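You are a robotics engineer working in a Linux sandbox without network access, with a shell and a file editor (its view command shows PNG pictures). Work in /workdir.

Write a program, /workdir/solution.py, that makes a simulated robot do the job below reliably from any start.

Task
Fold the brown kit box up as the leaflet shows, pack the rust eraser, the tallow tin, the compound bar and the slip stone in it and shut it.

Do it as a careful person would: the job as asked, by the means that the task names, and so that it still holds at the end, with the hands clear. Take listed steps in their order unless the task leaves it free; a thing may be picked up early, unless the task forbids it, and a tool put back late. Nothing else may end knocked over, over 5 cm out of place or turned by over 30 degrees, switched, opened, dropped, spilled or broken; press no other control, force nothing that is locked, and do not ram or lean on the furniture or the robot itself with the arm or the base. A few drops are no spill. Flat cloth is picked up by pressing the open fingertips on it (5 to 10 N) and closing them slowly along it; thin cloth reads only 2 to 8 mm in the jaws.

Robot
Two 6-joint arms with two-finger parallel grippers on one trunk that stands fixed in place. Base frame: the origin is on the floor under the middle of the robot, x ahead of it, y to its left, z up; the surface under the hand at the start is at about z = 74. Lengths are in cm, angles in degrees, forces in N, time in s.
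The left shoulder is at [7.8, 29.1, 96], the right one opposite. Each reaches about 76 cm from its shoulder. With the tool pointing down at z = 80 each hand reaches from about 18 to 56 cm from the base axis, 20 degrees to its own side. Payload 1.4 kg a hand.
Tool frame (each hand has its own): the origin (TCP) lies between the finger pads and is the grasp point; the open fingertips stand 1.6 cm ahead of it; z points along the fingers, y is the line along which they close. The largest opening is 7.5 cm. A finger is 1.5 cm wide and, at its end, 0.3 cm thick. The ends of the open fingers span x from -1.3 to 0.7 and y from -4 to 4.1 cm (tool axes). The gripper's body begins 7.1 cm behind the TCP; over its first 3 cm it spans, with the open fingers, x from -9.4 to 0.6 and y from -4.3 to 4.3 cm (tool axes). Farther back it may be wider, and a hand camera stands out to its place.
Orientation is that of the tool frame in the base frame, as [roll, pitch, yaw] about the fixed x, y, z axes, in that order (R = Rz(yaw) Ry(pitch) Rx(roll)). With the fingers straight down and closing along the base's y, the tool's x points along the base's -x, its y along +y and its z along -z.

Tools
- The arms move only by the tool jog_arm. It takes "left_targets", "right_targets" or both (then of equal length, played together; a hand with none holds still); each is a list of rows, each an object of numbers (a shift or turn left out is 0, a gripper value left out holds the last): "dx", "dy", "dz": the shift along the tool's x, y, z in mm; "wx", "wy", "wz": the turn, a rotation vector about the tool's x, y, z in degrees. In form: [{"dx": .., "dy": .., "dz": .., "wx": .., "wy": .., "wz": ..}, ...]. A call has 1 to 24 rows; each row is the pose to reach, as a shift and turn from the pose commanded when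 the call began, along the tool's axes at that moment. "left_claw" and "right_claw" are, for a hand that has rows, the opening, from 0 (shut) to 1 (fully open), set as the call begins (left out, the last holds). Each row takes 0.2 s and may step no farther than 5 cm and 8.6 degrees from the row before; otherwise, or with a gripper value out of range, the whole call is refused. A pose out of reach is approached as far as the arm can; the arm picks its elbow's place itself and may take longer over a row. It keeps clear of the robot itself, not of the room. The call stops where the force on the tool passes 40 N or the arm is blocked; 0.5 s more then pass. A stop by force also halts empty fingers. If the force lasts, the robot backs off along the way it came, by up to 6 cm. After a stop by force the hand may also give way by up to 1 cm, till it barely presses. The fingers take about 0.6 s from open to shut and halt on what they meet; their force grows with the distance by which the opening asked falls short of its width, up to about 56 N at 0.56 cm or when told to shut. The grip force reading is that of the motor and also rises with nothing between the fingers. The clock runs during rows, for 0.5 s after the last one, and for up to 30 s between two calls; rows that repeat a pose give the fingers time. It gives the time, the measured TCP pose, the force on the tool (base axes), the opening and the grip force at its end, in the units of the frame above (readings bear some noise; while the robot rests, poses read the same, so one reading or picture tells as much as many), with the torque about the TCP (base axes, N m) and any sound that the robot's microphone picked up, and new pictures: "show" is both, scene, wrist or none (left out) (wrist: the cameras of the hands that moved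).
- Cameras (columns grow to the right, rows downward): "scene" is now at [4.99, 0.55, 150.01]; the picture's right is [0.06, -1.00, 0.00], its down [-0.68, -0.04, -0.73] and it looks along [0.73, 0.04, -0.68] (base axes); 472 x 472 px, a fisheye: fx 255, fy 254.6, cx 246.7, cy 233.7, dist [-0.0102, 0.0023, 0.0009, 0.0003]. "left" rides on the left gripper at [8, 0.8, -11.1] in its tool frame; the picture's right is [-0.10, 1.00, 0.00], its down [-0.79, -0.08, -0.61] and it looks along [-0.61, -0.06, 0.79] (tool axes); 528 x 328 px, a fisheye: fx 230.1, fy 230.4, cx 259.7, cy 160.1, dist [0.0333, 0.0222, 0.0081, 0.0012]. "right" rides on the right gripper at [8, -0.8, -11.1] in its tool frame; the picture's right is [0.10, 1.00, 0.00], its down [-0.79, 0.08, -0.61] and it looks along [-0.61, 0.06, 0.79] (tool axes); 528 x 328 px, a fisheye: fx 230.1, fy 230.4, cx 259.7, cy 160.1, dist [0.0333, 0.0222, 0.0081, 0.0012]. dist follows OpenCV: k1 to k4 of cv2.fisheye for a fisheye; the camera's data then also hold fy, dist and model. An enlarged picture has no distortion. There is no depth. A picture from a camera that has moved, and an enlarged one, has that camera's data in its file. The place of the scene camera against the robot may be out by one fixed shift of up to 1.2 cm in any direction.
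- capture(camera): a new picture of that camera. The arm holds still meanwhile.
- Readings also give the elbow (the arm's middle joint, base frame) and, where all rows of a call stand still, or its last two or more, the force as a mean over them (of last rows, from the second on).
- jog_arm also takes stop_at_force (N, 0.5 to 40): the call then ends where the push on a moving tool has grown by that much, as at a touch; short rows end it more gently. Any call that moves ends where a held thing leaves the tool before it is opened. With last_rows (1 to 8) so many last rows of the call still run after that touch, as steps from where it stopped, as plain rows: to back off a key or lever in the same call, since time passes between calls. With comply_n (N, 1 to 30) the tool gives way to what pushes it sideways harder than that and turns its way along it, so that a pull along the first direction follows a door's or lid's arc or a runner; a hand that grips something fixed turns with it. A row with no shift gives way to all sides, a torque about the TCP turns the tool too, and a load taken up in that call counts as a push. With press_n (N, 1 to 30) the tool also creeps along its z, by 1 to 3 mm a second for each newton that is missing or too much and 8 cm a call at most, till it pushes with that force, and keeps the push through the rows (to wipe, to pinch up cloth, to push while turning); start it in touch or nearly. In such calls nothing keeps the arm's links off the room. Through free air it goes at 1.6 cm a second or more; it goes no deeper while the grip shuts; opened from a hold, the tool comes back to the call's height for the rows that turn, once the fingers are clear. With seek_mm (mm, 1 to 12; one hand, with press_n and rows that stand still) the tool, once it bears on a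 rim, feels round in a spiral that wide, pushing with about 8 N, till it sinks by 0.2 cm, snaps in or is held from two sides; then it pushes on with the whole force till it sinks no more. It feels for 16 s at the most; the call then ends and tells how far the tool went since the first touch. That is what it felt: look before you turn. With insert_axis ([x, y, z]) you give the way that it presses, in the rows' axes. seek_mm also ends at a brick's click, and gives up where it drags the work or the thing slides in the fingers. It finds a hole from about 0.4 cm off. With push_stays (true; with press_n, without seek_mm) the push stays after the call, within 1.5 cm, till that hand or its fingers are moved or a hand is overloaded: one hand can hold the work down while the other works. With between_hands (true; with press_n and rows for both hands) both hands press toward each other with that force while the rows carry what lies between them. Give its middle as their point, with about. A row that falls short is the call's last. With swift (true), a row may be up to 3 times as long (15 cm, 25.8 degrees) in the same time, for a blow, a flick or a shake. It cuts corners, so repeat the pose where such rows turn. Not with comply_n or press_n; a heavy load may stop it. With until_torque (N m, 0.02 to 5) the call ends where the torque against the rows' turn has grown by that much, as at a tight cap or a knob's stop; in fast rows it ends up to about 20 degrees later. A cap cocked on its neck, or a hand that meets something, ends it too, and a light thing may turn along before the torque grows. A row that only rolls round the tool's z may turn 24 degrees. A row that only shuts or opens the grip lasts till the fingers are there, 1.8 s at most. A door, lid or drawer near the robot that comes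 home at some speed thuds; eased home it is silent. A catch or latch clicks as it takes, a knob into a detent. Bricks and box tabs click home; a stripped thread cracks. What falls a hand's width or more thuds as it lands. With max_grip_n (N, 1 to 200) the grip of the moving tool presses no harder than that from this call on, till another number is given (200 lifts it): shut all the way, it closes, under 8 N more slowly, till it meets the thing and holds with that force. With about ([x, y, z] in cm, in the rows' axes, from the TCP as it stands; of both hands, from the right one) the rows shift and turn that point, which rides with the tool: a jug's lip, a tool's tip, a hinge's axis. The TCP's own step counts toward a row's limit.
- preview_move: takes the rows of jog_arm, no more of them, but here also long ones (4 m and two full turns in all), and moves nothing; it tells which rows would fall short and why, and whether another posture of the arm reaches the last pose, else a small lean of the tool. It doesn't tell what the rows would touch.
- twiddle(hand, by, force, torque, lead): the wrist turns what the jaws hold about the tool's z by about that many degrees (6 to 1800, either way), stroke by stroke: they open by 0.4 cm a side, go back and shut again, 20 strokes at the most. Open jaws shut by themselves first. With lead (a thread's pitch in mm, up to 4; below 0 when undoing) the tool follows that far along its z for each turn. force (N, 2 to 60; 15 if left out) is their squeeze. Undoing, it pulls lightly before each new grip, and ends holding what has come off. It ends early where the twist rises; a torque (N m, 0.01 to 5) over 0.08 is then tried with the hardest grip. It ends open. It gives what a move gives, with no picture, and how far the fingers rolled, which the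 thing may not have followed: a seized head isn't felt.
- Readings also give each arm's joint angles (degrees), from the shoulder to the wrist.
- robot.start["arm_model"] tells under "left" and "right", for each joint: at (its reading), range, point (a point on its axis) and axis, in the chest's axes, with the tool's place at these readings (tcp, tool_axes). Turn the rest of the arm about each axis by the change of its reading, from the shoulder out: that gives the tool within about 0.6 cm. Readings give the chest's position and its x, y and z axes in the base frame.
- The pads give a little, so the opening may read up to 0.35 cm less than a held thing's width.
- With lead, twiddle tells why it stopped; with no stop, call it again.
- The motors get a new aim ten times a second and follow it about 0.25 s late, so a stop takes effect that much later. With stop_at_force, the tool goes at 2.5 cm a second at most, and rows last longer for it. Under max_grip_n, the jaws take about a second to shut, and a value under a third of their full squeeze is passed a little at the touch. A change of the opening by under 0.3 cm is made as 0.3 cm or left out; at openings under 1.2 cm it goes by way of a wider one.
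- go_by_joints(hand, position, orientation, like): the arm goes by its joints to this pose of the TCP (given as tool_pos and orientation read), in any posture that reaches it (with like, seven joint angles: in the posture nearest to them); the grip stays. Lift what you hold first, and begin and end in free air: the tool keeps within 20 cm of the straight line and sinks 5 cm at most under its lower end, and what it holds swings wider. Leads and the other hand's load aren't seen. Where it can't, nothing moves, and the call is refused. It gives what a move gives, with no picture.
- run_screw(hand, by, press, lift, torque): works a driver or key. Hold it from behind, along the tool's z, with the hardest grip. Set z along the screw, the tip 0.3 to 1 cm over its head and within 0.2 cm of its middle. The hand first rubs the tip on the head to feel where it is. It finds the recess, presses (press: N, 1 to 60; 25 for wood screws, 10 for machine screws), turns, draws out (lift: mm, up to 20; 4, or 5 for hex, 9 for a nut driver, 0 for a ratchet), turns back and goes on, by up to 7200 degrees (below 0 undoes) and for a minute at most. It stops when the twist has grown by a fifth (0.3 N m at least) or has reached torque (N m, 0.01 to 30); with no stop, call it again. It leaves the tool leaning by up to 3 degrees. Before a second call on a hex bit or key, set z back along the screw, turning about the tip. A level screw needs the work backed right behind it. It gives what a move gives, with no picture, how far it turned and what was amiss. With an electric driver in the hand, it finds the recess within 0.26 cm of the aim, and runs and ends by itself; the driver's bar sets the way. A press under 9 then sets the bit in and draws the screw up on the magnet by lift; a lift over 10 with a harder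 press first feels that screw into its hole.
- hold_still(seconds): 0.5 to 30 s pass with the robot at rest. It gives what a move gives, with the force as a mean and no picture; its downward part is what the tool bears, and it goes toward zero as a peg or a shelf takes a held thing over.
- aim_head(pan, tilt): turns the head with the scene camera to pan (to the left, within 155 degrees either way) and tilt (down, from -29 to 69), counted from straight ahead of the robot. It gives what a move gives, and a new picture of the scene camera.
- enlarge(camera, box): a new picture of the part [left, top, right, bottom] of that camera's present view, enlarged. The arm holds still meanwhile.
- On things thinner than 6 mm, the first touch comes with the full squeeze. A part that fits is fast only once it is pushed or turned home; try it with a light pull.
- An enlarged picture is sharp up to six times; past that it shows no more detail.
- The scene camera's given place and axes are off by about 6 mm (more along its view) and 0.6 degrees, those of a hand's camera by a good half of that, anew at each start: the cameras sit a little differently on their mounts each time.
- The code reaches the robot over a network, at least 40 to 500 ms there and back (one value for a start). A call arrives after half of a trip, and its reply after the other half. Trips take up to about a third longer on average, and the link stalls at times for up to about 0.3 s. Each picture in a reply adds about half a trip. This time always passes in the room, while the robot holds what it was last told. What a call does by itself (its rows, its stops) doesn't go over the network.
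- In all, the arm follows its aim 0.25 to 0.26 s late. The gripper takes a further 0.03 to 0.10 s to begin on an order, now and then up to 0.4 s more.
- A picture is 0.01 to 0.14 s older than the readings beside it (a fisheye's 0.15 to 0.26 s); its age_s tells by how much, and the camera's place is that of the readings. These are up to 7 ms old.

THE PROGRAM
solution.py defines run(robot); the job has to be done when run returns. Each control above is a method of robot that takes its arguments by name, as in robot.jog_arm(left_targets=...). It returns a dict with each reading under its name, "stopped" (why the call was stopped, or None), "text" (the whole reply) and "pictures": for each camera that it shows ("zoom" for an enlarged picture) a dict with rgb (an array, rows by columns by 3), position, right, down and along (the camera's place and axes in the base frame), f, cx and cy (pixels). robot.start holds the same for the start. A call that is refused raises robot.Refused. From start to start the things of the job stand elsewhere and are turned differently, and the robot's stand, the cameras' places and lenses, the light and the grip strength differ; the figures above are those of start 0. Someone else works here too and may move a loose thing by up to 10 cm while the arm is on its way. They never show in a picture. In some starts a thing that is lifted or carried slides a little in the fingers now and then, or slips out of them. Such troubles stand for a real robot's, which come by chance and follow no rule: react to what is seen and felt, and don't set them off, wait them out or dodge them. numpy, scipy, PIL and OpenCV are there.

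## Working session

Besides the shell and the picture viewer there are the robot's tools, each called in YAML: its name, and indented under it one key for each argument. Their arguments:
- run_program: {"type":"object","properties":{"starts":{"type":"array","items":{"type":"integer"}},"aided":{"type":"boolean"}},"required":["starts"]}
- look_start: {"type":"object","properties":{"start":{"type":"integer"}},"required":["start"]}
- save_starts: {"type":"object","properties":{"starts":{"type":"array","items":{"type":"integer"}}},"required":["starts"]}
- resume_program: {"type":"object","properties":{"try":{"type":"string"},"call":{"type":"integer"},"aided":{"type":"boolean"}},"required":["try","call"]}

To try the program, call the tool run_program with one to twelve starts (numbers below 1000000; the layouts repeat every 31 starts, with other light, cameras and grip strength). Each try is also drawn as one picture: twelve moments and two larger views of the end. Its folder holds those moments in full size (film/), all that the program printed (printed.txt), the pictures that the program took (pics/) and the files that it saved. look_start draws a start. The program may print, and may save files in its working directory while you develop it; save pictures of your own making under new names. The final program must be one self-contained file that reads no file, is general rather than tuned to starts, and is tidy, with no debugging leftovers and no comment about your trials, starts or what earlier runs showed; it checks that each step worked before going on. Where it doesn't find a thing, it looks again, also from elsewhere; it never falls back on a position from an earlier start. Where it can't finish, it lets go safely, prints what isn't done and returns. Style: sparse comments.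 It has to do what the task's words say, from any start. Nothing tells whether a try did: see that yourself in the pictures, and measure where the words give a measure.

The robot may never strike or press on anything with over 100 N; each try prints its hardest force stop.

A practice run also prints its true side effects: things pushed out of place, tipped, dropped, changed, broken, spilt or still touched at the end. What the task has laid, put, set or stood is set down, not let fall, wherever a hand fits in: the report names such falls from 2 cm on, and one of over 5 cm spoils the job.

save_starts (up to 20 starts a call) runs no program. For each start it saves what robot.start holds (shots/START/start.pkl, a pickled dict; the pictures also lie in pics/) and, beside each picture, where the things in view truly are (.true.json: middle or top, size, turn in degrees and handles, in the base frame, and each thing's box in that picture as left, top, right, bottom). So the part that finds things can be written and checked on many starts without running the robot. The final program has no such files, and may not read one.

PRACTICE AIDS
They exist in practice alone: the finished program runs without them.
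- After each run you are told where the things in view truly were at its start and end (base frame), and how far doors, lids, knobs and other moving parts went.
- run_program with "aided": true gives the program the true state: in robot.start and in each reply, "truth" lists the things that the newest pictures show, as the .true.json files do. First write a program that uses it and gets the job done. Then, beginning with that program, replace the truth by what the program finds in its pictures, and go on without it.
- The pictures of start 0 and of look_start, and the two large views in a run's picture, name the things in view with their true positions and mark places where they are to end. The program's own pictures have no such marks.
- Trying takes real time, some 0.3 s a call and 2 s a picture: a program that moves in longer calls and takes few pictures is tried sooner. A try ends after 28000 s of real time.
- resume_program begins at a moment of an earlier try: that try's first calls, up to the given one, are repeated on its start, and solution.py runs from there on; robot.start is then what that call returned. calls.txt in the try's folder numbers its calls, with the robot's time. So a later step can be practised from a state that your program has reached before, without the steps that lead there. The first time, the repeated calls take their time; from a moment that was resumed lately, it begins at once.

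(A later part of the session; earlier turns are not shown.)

View /tmp/a.png

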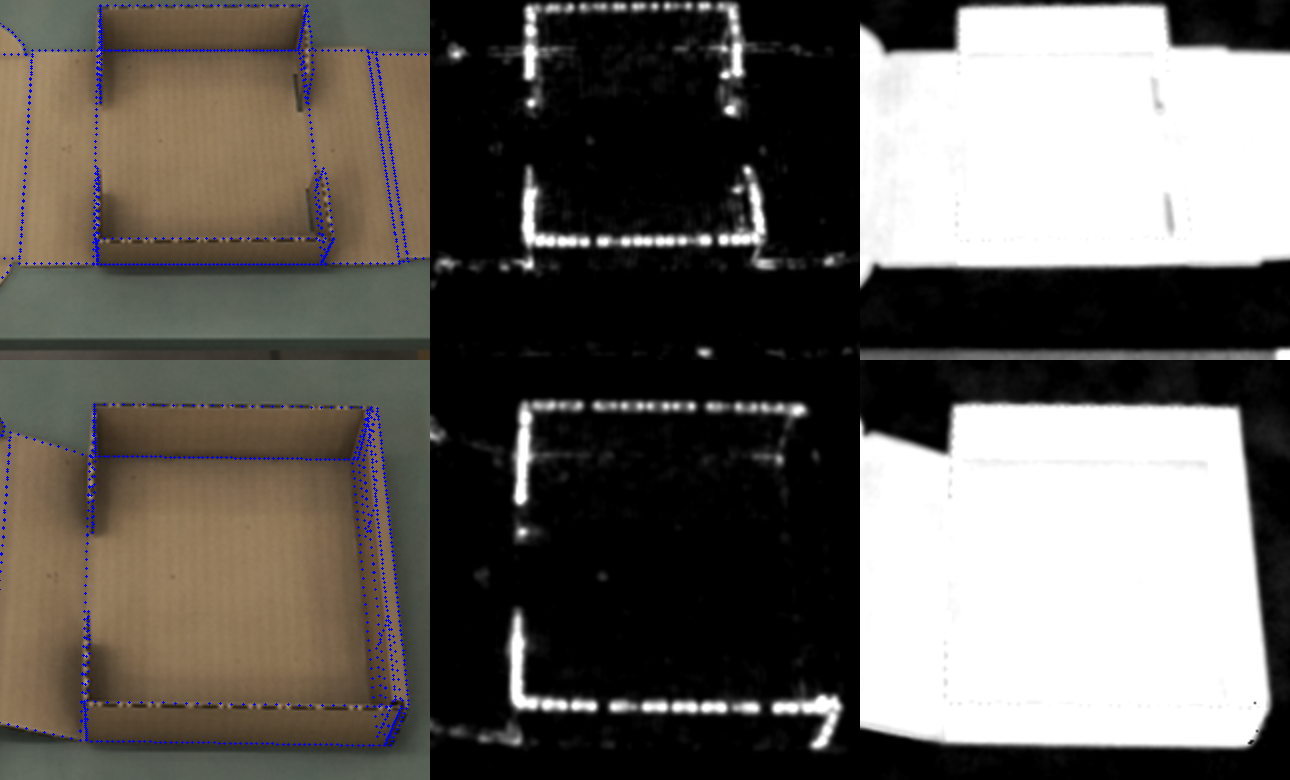

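```bash
cd /workdir; wc -l src/*.py tools/* ex/r*.py; cat src/a_core.py
```

```text
  220 src/a_core.py
  115 src/b_model.py
  210 src/c_see.py
   66 src/d_things.py
   66 src/dev.py
  134 src/e_hands.py
  147 src/f_carry.py
  293 src/g_fold.py
  103 src/h_job.py
   14 tools/cam.py
   25 tools/clear.py
   12 tools/crop.py
   56 tools/dry.py
   13 tools/gt.py
   44 tools/kin.py
  145 tools/lib.py
   15 tools/lib2.py
    9 tools/lk.py
    3 tools/log.sh
    4 tools/logs.sh
   10 tools/mk.py
    2 tools/mk.sh
   17 tools/mont.py
    8 tools/off.py
   11 tools/ov.py
   14 tools/parts.py
    4 tools/sh.sh
   16 tools/tab.py
    3 ex/r1.py
    4 ex/r2.py
    3 ex/r3.py
 1786 total
import numpy as np
import cv2
from scipy.optimize import least_squares
from scipy.spatial.transform import Rotation as Rot

# Lengths are in cm, angles in degrees, forces in N. A pose is (place, axes).
TABLE = 74.0
UP = np.array([0., 0., 1.])
NONE = np.zeros(3)
TIP = np.array([-0.25, 0., 1.6])            # middle of the fingertips, tool frame
JAW = 7.5
JOINTS = [0, 1, 3, 4, 5, 6]                 # the third joint is fixed
STIFFNESS = np.radians([8000, 8000, 8000, 1000, 1000, 1000])    # N cm per degree
FRICTION = np.array([45., 55., 80., 10., 10., 7.])              # N cm
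SPARE = 4                                   # kept from the joints' ends
GRIP = 35
MAX_LEAD = 9.3                              # farther ahead of the hand, a command counts as blocked


class Failed(Exception):
    pass


def vec(*a):
    return np.array(a, float)


def norm(v):
    return np.linalg.norm(v, axis=-1)


def unit(v):
    return np.asarray(v, float) / max(norm(v), 1e-9)


def sincos(angle):
    return np.sin(np.radians(angle)), np.cos(np.radians(angle))


def wrap(angle, period=360):
    return (angle + period / 2) % period - period / 2


def turn(axis, angle):
    x, y, z = unit(axis)
    k = np.array([[0, -z, y], [z, 0, -x], [-y, x, 0]])
    s, c = sincos(angle)
    return np.eye(3) + s * k + (1 - c) * k @ k


def spin(vector):
    return turn(vector, norm(vector))


def rotvec(R):
    return np.degrees(Rot.from_matrix(R).as_rotvec())


def frame(z, x):
    """Tool axes with the fingers along z and the camera toward x."""
    z = unit(z)
    x = unit(x - z * (z @ x))
    return np.c_[x, np.cross(z, x), z]


def compose(a, b):
    return a[0] + a[1] @ b[0], a[1] @ b[1]


def invert(a):
    return -a[1].T @ a[0], a[1].T


class Chain:
    """An arm's kinematics."""

    def __init__(self, at, limits, points, axes, home):
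        self.at, self.limits, self.points, self.axes, self.home = at, limits, points, axes, home

    def bent(self, error):
        """The same arm with offsets in its joints, and its foot shifted and turned."""
        R = spin(error[9:12])
        t = self.points[0] + error[6:9] - R @ self.points[0]
        return Chain(self.at - error[:6], self.limits, self.points @ R.T + t, self.axes @ R.T, compose((t, R), self.home))

    def fk(self, q):
        R, t, points, axes = np.eye(3), NONE, [], []
        for point, axis, angle in zip(self.points, self.axes, q - self.at):
            points.append(R @ point + t)
            axes.append(R @ unit(axis))
            Q = turn(axes[-1], angle)
            R, t = Q @ R, Q @ (t - points[-1]) + points[-1]
        return R @ self.home[0] + t, R @ self.home[1], np.array(points), np.array(axes)

    def ik(self, p, R, q, pt=NONE, spare=0):
        """Joints that bring pt to its place in the pose (p, R), and how many cm and degrees they fall short."""
        low, high = self.limits[:, 0] + spare, self.limits[:, 1] - spare
        for weight in (15, 2):
            for _ in range(40):
                c, Rc, points, axes = self.fk(q)
                tip = c + Rc @ pt
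                error = np.r_[p + R @ pt - tip, weight * np.radians(rotvec(R @ Rc.T))]
                J = np.vstack([np.cross(axes, tip - points).T, weight * axes.T])
                for _ in range(2):
                    step = np.degrees(np.linalg.solve(J.T @ J + 0.03 * weight * np.eye(6), J.T @ error))
                    J[:, (q <= low) & (step < 0) | (q >= high) & (step > 0)] = 0
                q = np.clip(q + step * min(1, 25 / max(np.abs(step).max(), 1e-9)), low, high)
                if np.abs(step).max() < 0.02:
                    break
            if norm(error) < 0.05:
                break
        return q, norm(error[:3]), np.degrees(norm(error[3:]) / weight)


class Arm:
    """One arm: as the motors read it (told), as it truly stands (true), and what it was last asked."""

    def __init__(self, name, model, chest):
        self.name, self.side = name, 1 if name == 'left' else -1
        home = np.array(model['tcp']) + chest, Rot.from_matrix(np.array(model['tool_axes']).T).as_matrix()
        at, limits, points, axes = (np.array(model[k], float)[JOINTS] for k in ('at', 'range', 'point', 'axis'))
        self.told = self.true = Chain(at, limits, points + chest, axes, home)
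        self.mount = NONE, np.eye(3)

    def read(self, reply):
        self.reading = (vec(*reply[self.name + '_tool_pos']),
                        Rot.from_euler('xyz', reply[self.name + '_orientation'], degrees=True).as_matrix())
        self.q = self.told.ik(*self.reading, np.array(reply[self.name + '_joint angles'])[JOINTS])[0]
        self.p, self.R = self.true.fk(self.q)[:2]
        self.width = reply[self.name + '_grip_width']

    def settle(self):
        self.command = self.reading
        self.aim = self.p, self.R, NONE

    def tip(self, pt=TIP):
        return self.p + self.R @ pt

    def loaded(self, p, R, force, pt, q):
        """The pose to command so that the soft joints rest at (p, R) while pt pushes with force."""
        q = self.true.ik(p, R, q, pt, SPARE)[0]
        p0, R0, points, axes = self.true.fk(q)
        give = np.cross(axes, p0 + R0 @ pt - points) @ force / STIFFNESS
        give *= min(1, MAX_LEAD / max(norm(self.true.fk(q + give)[0] - p0), 1e-9))
        return self.told.fk(np.clip(q + give, self.told.limits[:, 0] + 1, self.told.limits[:, 1] - 1))[:2], q

    def force(self, pt=TIP):
        """The push at pt, from how far the joints have given."""
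        give = self.told.ik(*self.command, self.q)[0] - self.q
        _, _, points, axes = self.true.fk(self.q)
        J = np.cross(axes, self.tip(pt) - points)
        return np.linalg.lstsq(J / FRICTION[:, None], give * STIFFNESS / FRICTION, rcond=None)[0]

    def path(self, ways, pt, step):
        """Rows through the ways (place of pt, axes, push), each as (command, aim)."""
        rows, q = [], self.q
        command, (p, R, force) = self.command, self.aim
        for way in ways:
            start, end, end_force = p + R @ pt, way[0], way[2] if len(way) > 2 else NONE
            swing = rotvec(R.T @ way[1])
            n = int(max(norm(end - start) / step, norm(swing) / 8, norm(end_force - force) / (2 * step))) + 1
            for t in np.arange(1, n + 1) / n:
                Rt = R @ spin(swing * t)
                aim = start + (end - start) * t - Rt @ pt, Rt, force + (end_force - force) * t
                pose, q = self.loaded(*aim, pt, q)
                shift, twist = pose[0] - command[0], rotvec(command[1].T @ pose[1])
                parts = int(max(norm(shift) / 4.9, norm(twist) / 8.4)) + 1
                rows += [((command[0] + shift * k, command[1] @ spin(twist * k)), aim)
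                         for k in np.arange(1, parts + 1) / parts]
                command = pose
            p, R, force = aim
        return rows


class Body:
    """The robot: both arms, moved along ways with a chosen push."""

    def __init__(self, robot):
        self.robot, self.reply, self.heard = robot, robot.start, ''
        self.arms = self.left, self.right = [
            Arm(name, self.reply['arm_model'][name], vec(*self.reply['chest position'])) for name in ('left', 'right')]
        for arm in self.arms:
            arm.read(self.reply)
            arm.settle()

    def call(self, name, **args):
        reply = getattr(self.robot, name)(**args)
        self.heard += str(reply.get('heard') or '')
        if 'left_tool_pos' in reply:
            self.reply = reply
            for arm in self.arms:
                arm.read(reply)
        return reply

    def move(self, ways, pt=TIP, step=2.5, claw=None, show=None, **options):
        """Plays {arm: ways} together; tells whether all of it was reached."""
        rows = {arm: arm.path(w, pt[arm] if isinstance(pt, dict) else pt, step) for arm, w in ways.items()}
        n = max(map(len, rows.values()))
        whole = True
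        for first in range(0, n, 24):
            args, last = dict(options), min(first + 24, n)
            if show and last == n:
                args['show'] = show
            for arm, path in rows.items():
                path += path[-1:] * (n - len(path))
                p0, R0 = arm.command
                steps = [np.r_[R0.T @ (p - p0) * 10, rotvec(R0.T @ R)].tolist() for (p, R), _ in path[first:last]]
                args[arm.name + '_targets'] = [dict(zip(('dx', 'dy', 'dz', 'wx', 'wy', 'wz'), s)) for s in steps]
                if claw is not None:
                    args[arm.name + '_claw'] = float(claw)
            reply = self.call('jog_arm', **args)
            for arm in self.arms:
                if reply['stopped'] or arm.name + ' hand out of reach' in reply['text']:
                    arm.settle()
                    whole = False
                elif arm in rows:
                    arm.command, arm.aim = rows[arm][last - 1]
            if not whole:
                break
        return whole
```

```bash
cd /workdir; cat src/b_model.py; cat src/c_see.py
```

```text
# The blank, laid flat: u runs across it, v from the front wall to the lid, from the middle of the base.
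SIDE, END, WALL = 9.64, 8.66, 5.52          # the base's creases and the walls' height
EAR, WING, LID, FLAP = 8.32, 9.19, 14.17, 30.46
CARD = 0.3


def strip(v0, v1, half0, half1=None):
    return [(-half0, v0), (half0, v0), (half1 or half0, v1), (-(half1 or half0), v1)]


def make_panels():
    """name: (parent, a point on its crease, the way out from the crease, outline)"""
    panels = {
        'base': (None, (0, 0), (0, 1), strip(-END, END, SIDE)),
        'front': ('base', (0, -END), (0, -1), strip(-END, -LID, 9.6)),
        'top': ('front', (0, -LID), (0, -1), strip(-LID, -14.84, 9.4)),
        'inner': ('top', (0, -14.84), (0, -1), strip(-14.84, -20.2, 9.2)),
        'back': ('base', (0, END), (0, 1), strip(END, LID, 9.6)),
        'lid': ('back', (0, LID), (0, 1), strip(LID, FLAP, WING)),
        'flap': ('lid', (0, FLAP), (0, 1), strip(FLAP, 35.05, 8.8, 7.6))}
    wing = [(WING, 14.7), (10.3, 15), (11.5, 16), (12.7, 17.5), (13.85, 19.8), (13.85, 27.7), (WING, 29.5)]
    ear = [(9.9, EAR), (15, EAR), (15, 12.1), (14.1, 14.15), (9.9, 14.15)]
    for s in (-1, 1):
        side = [(s * SIDE, -EAR), (s * 15.2, -EAR), (s * 15.2, EAR), (s * SIDE, EAR)]
        panels['side', s] = 'base', (s * SIDE, 0), (s, 0), side
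        panels['wing', s] = 'lid', (s * WING, 0), (s, 0), [(s * u, v) for u, v in wing]
        for e in (-1, 1):
            panels['ear', s, e] = ('side', s), (0, e * EAR), (0, e), [(s * u, e * v) for u, v in ear]
    return panels


PANELS = make_panels()


def make_edges():
    """Points along all outlines, the outlines' directions there, and each panel's share of them."""
    points, ways, parts = [], [], {}
    for name, (_, _, _, corners) in PANELS.items():
        corners, first = np.c_[corners, np.full(len(corners), CARD / 2)], len(points)
        for a, b in zip(corners, np.roll(corners, -1, 0)):
            n = int(norm(b - a) / 0.6) + 1
            points += [a + (b - a) * i / n for i in range(n)]
            ways += [unit(b - a)] * n
        parts[name] = slice(first, len(points))
    return np.array([points, ways, np.tile(UP, (len(ways), 1))]), parts


EDGES, PARTS = make_edges()


def outline(pose, angles):
    """The outlines' points, directions and face normals in the room, with the creases at these angles."""
    poses, edges = {None: pose}, np.empty_like(EDGES)
    for name, (parent, point, out, _) in PANELS.items():
        t, R = poses[parent]
        if angles.get(name):
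            point, Q = vec(*point, CARD / 2), turn((out[1], -out[0], 0), angles[name])
            t, R = compose((t, R), (point - Q @ point, Q))
        poses[name] = t, R
        edges[:, PARTS[name]] = EDGES[:, PARTS[name]] @ R.T
        edges[0, PARTS[name]] += t
    return edges


def fill(image, pixels):
    """Paints the panels, given by their outlines' pixels."""
    pixels = np.int32(np.clip(pixels, -2000, 2000) * 16)
    for part in PARTS.values():
        cv2.fillConvexPoly(image, pixels[part], 1, shift=4)
    return image


def lying(x, y, yaw, lid=1):
    """The pose of a box on the table, with its lid to the left (1) or to the right (-1)."""
    return vec(x, y, TABLE), turn(UP, yaw) * (1, lid, 1)


def heading(R):
    return np.degrees(np.arctan2(R[1, 0], R[0, 0]))


class Box:
    """Places, directions and tool axes in the box's frame; u points away from the robot."""

    def __init__(self, pose):
        self.pose = self.middle, self.R = pose
        self.yaw, self.lid = heading(self.R), 1 if np.linalg.det(self.R) > 0 else -1

    def __call__(self, u, v, z):
        return self.middle + self.R @ vec(u, v, z)

    def way(self, u, v, z):
        return self.R @ vec(u, v, z)

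    def local(self, p):
        return (p - self.middle) @ self.R

    def lean(self, arm, side, out=0, yaw=0):
        """Jaws along u. The hand leans to its own side; out and yaw tilt and turn the fingers toward +u."""
        s = -arm.side * self.lid
        (ss, cs), (so, co), (sy, cy) = sincos(side), sincos(out), sincos(yaw)
        ahead, across = self.way(sy, s * cy, 0), self.way(cy, -s * sy, 0)
        return frame((ahead * ss - UP * cs) * co + across * so, -ahead * cs - UP * ss)

    def square(self, arm, side, out=0):
        """Jaws along v, with the camera toward the robot."""
        (ss, cs), (so, co) = sincos(side), sincos(out)
        return frame(self.way(so, -arm.side * self.lid * ss * co, -cs * co), self.way(-1, 0, 0))


def finger(R, way):
    """The tip of the open finger that stands toward way."""
    return TIP + vec(0, JAW / 2 * np.sign(R[:, 1] @ way), 0)


class View:
    """A picture and its camera; fix takes the camera from its given pose to its true one."""

    def __init__(self, picture, fix=(NONE, np.eye(3))):
        self.camera, self.rgb = picture, np.asarray(picture['rgb'])
        axes = Rot.from_matrix(np.array([picture[k] for k in ('right', 'down', 'along')]).T).as_matrix()
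        self.origin, self.axes = compose(fix, (vec(*picture['position']), axes))
        log = np.log(cv2.GaussianBlur(self.rgb.astype(np.float32), (0, 0), 0.8) + 4)
        self.light = log[..., 1]
        self.hue = np.dstack([log[..., 0] - log[..., 1], log[..., 1] - log[..., 2]])
        # The colour cast is taken from the table, the only green that fills much of a picture.
        green = (self.hue[..., 1] - self.hue[..., 0] > 0.12) & (np.abs(self.hue - (-0.03, 0.14)) < 0.12).all(-1)
        green &= self.light > 4.1
        hue, light = (np.median(a[green], 0) for a in (self.hue, self.light)) if green.sum() > 300 else ((-0.05, 0.13), 4.8)
        self.hue, self.light = (self.hue - hue).astype(np.float32), self.light - light
        self.card = np.clip(self.hue @ np.float32([2.9, 1.9]), 0, 1) * (self.light > -1.1)
        self.table = (norm(self.hue) < 0.08) & (self.light > -1.1)

    def project(self, points):
        c = self.camera
        x, y, z = np.moveaxis((points - self.origin) @ self.axes, -1, 0)
        r = np.maximum(np.hypot(x, y), 1e-9)
        t = np.minimum(np.arctan2(r, z), 1.4)
        if c.get('model') == 'fisheye':
            t = t * (1 + sum(k * t ** (2 * i + 2) for i, k in enumerate(c['dist'])))
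        else:
            t = np.tan(t)
        return np.stack([c['f'] * x * t / r + c['cx'], c.get('fy', c['f']) * y * t / r + c['cy']], -1)

    def shows(self, pixels, margin=4):
        return ((pixels > margin) & (pixels < np.array(self.light.shape[::-1]) - 1 - margin)).all(-1)


def sample(image, pixels):
    flat = np.float32(pixels if pixels.ndim == 3 else pixels[None])
    out = cv2.remap(image.astype(np.float32), flat[..., 0], flat[..., 1], cv2.INTER_LINEAR)
    return out if pixels.ndim == 3 else out[0]


def grid(x0, x1, y0, y1, pitch, z=TABLE):
    x, y = np.meshgrid(np.arange(x0, x1, pitch), np.arange(y0, y1, pitch), indexing='ij')
    return np.dstack([x, y, np.full_like(x, z, float)])


def silhouette(view, points, faces):
    mask = np.zeros(view.light.shape, np.uint8)
    for side in (-1, 1):
        fill(mask, view.project(points + side * CARD / 2 * faces))
    return cv2.morphologyEx(mask, cv2.MORPH_CLOSE, np.ones((5, 5)))


def image_normals(view, points, ways):
    normal = (view.project(points + 0.05 * ways) - view.project(points))[:, ::-1] * (1, -1)
    return normal / np.maximum(norm(normal), 1e-9)[:, None]


def match(view, pose, angles, reach):
    """Where the box's rim is seen against the table: (points in the box's frame, pixels, normals)."""
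    points, ways, faces = outline(pose, angles)
    mask, faces = silhouette(view, points, faces), faces * CARD / 2
    at, normal = view.project(points), image_normals(view, points, ways)
    thick = ((view.project(points + faces) - at) * normal).sum(1)
    gap = (np.abs(thick) + 2.5)[:, None] * normal
    side = sample(mask, at - gap) - sample(mask, at + gap)
    points, normal = points + faces * np.sign(thick * side)[:, None], normal * np.sign(side)[:, None]
    at, steps = view.project(points), np.arange(-reach - 3, reach + 3.1, 0.5)
    line = at[:, None] + normal[:, None] * steps[:, None]
    card, table = sample(view.card, line), sample(view.table, line)
    crossing = (card[:, 6:-7] > 0.5) & (card[:, 7:-6] <= 0.5) & (card[:, 1:-12] > 0.7) & (table[:, 12:-1] > 0.5)
    rows, i = np.arange(len(at)), np.where(crossing, np.abs(steps[6:-7]), 1e3).argmin(1)
    a, b = card[rows, i + 6], card[rows, i + 7]
    found = at + normal * (steps[i + 6] + 0.5 * (a - 0.5) / np.maximum(a - b, 1e-6))[:, None]
    seen = crossing[rows, i] & (np.abs(side) > 0.9) & view.shows(at)
    return (points[seen] - pose[0]) @ pose[1], found[seen], normal[seen]


def align(view, pose, angles, freedom, reaches):
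    """Fits the box's pose, as loose as freedom (shift, turn) says; also tells how many rim points then agree."""
    x = np.zeros(6)

    def moved(x):
        return pose[0] + (x * freedom)[:3], spin((x * freedom)[3:]) @ pose[1]

    def misses(x):
        t, R = moved(x)
        return np.r_[((view.project(points @ R.T + t) - pixels) * normals).sum(1), x]

    for reach in reaches:
        points, pixels, normals = match(view, moved(x), angles, reach)
        x = least_squares(misses, x, loss='soft_l1', f_scale=max(0.5, reach / 6), max_nfev=12).x
    return moved(x), int((np.abs(misses(x)[:-6]) < 0.4 * reaches[-1]).sum())


def search(view, angles):
    """Rough poses of the box, the likeliest first."""
    pixels = view.project(grid(-25, 115, -85, 85, 1))
    brown = (sample(view.card, pixels) > 0.75).astype(np.float32)
    evidence = brown - sample(view.table, pixels)
    found = []
    for yaw in range(0, 360, 4):
        points = outline((vec(40, 40, 0), turn(UP, yaw)), angles)[0]
        shape = fill(np.zeros((81, 81), np.uint8), points[:, 1::-1] + points[:, 2:] * (0, 0.55))
        shape = 2 * np.float32(shape) - cv2.dilate(shape, np.ones((7, 7)))
        _, score, _, (j, i) = cv2.minMaxLoc(cv2.matchTemplate(evidence, shape, cv2.TM_CCORR))
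        found.append((score, lying(i + 15, j - 45, wrap(yaw, 180), 1 if abs(wrap(yaw)) < 90 else -1)))
    return [pose for _, pose in sorted(found, key=lambda f: -f[0])[:6]]


class Gauge:
    """Measures the creases' angles in a view, by the box's silhouette and the dark flutes along its cut rims."""

    def __init__(self, view, pose):
        self.view = view
        scale = norm(view.project(pose[0] + (0, 1, 0)) - view.project(pose[0]))
        self.brown = (2 * view.card - 1) / scale ** 2
        dots = np.sqrt(np.maximum(cv2.cornerMinEigenVal(view.light, 3), 0))
        dots = cv2.GaussianBlur(dots, (0, 0), 0.13 * scale)
        inside = dots[view.card > 0.8]
        floor, peak = np.percentile(inside, (70, 99)) if inside.size else (0, 1)
        self.rims = np.clip((dots - floor) / max(peak - floor, floor), 0, 1) / scale / 255

    def likeness(self, pose, angles):
        points, _, faces = outline(pose, angles)
        pixels, lines = np.int32(self.view.project(points) * 16), np.zeros(self.brown.shape, np.uint8)
        cv2.polylines(lines, [pixels[part] for part in PARTS.values()], True, 255, 1, cv2.LINE_AA, 4)
        return float((self.brown * silhouette(self.view, points, faces) + RIM * self.rims * lines).sum())

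    def scan(self, pose, angles, name, span, step):
        now = angles.get(name, 0)
        tries = np.unique(np.clip(now + np.arange(-span, span + 1, step), 0, 125 if name[0] in ('ear', 'wing') else 100))
        angles[name] = max(tries, key=lambda a: self.likeness(pose, {**angles, name: a}) - 0.01 * abs(a - now))

    def slide(self, pose, angles, step):
        """Moves the box to where it fits better."""
        best = self.likeness(pose, angles)
        for _ in range(12):
            tries = [(pose[0] + (x, y, 0), turn(UP, 4 * yaw) @ pose[1]) for x, y, yaw in step * np.r_[np.eye(3), -np.eye(3)]]
            score, better = max(((self.likeness(p, angles), p) for p in tries), key=lambda t: t[0])
            if score <= best:
                break
            best, pose = score, better
        return pose

    def fit(self, pose, angles, names):
        """The box's pose, its angles with the named ones measured, and their likeness."""
        angles = dict(angles)
        for step, span, pitch in ((1, 120, 5), (0.3, 20, 2.5), (0, 4, 1)):
            pose = self.slide(pose, angles, step) if step else align(self.view, pose, angles, vec(1, 1, 0, 0, 0, 2), (5, 3, 2))[0]
            for name in names:
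                self.scan(pose, angles, name, span, pitch)
        pose = align(self.view, pose, angles, vec(1, 1, 0, 0, 0, 2), (4, 2))[0]
        return pose, angles, self.likeness(pose, angles)


RIM = 1


def fingertips(views, hand):
    """The open fingers' ends, as points of the tool and as pixels."""
    light, found = np.percentile([np.exp(v.light) for v in views], 80, axis=0), []
    for s in (-1, 1):
        point = vec(0.5, 3.77 * s, 1.6)
        at, back = (views[0].project(hand[0] + hand[1] @ p) for p in (point, point - (0, -0.5 * s, 2)))
        ahead = unit(at - back)
        pixels = at + grid(-20, 16, -18, 18, 0.25)[..., :2] @ np.array([ahead, (-ahead[1], ahead[0])])
        patch = sample(light, pixels)
        dark = patch < (np.percentile(patch, 3) + np.median(patch[-20:])) / 2
        labels = cv2.connectedComponents(np.uint8(dark))[1]
        if dark[0].any():
            finger = labels == np.bincount(labels[0][dark[0]]).argmax()
            end = np.flatnonzero(finger.any(1))[-1]
            if 8 < end < len(patch) - 8:
                found.append((point, pixels[end][finger[end - 8:end + 1].any(0)].mean(0)))
    return found


def calibrate(arm, shots, blank):
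    """Finds the arm's errors and its camera's from shots (joints, reading, picture) of the flat blank."""
    views = [View(picture) for _, _, picture in shots]
    tips, hand = fingertips(views, shots[0][1]), shots[0][1]
    sights = []
    for (q, reading, _), view in zip(shots, views):
        guess = compose(compose(reading, invert(compose(arm.true.fk(q)[:2], arm.mount))), blank)
        starts = [compose((reading[0] - spin(w) @ reading[0], spin(w)), guess) for w in 4 * np.r_[[NONE], np.eye(3), -np.eye(3)]]
        pose, count = max((align(view, s, {}, np.full(6, 8), (20, 12, 6, 3, 1.5)) for s in starts), key=lambda f: f[1])
        if count > 60:
            sights.append((q, compose(compose(blank, invert(pose)), reading)))
    scale = np.repeat([0.8, 2.5, 1.0, 0.8, 0.4, 0.3], 3)
    lens = hand[1].T @ (views[0].origin - hand[0])

    def model(x):
        x = x * scale
        return arm.told.bent(x), (lens + x[12:15] - spin(x[15:]) @ lens, spin(x[15:]))

    def misses(x):
        chain, mount = model(x)
        out = [x]
        for q, (p, R) in sights:
            c, Rc = compose(chain.fk(q)[:2], mount)
            out += [(c + Rc @ TIP - p - R @ TIP) / 0.12, rotvec(Rc @ R.T) / 0.3]
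        t, R = compose(hand, invert(mount))
        return np.concatenate(out + [(views[0].project(t + R @ point) - pixel) / 0.6 for point, pixel in tips])

    fit = least_squares(misses, np.zeros(18), loss='soft_l1', max_nfev=15)
    good = np.abs(fit.fun[18:18 + 6 * len(sights)]).reshape(-1, 6).max(1, initial=0) < 3.5
    if good.sum() >= 3:
        arm.true, arm.mount = model(fit.x)
    return good.sum()
```

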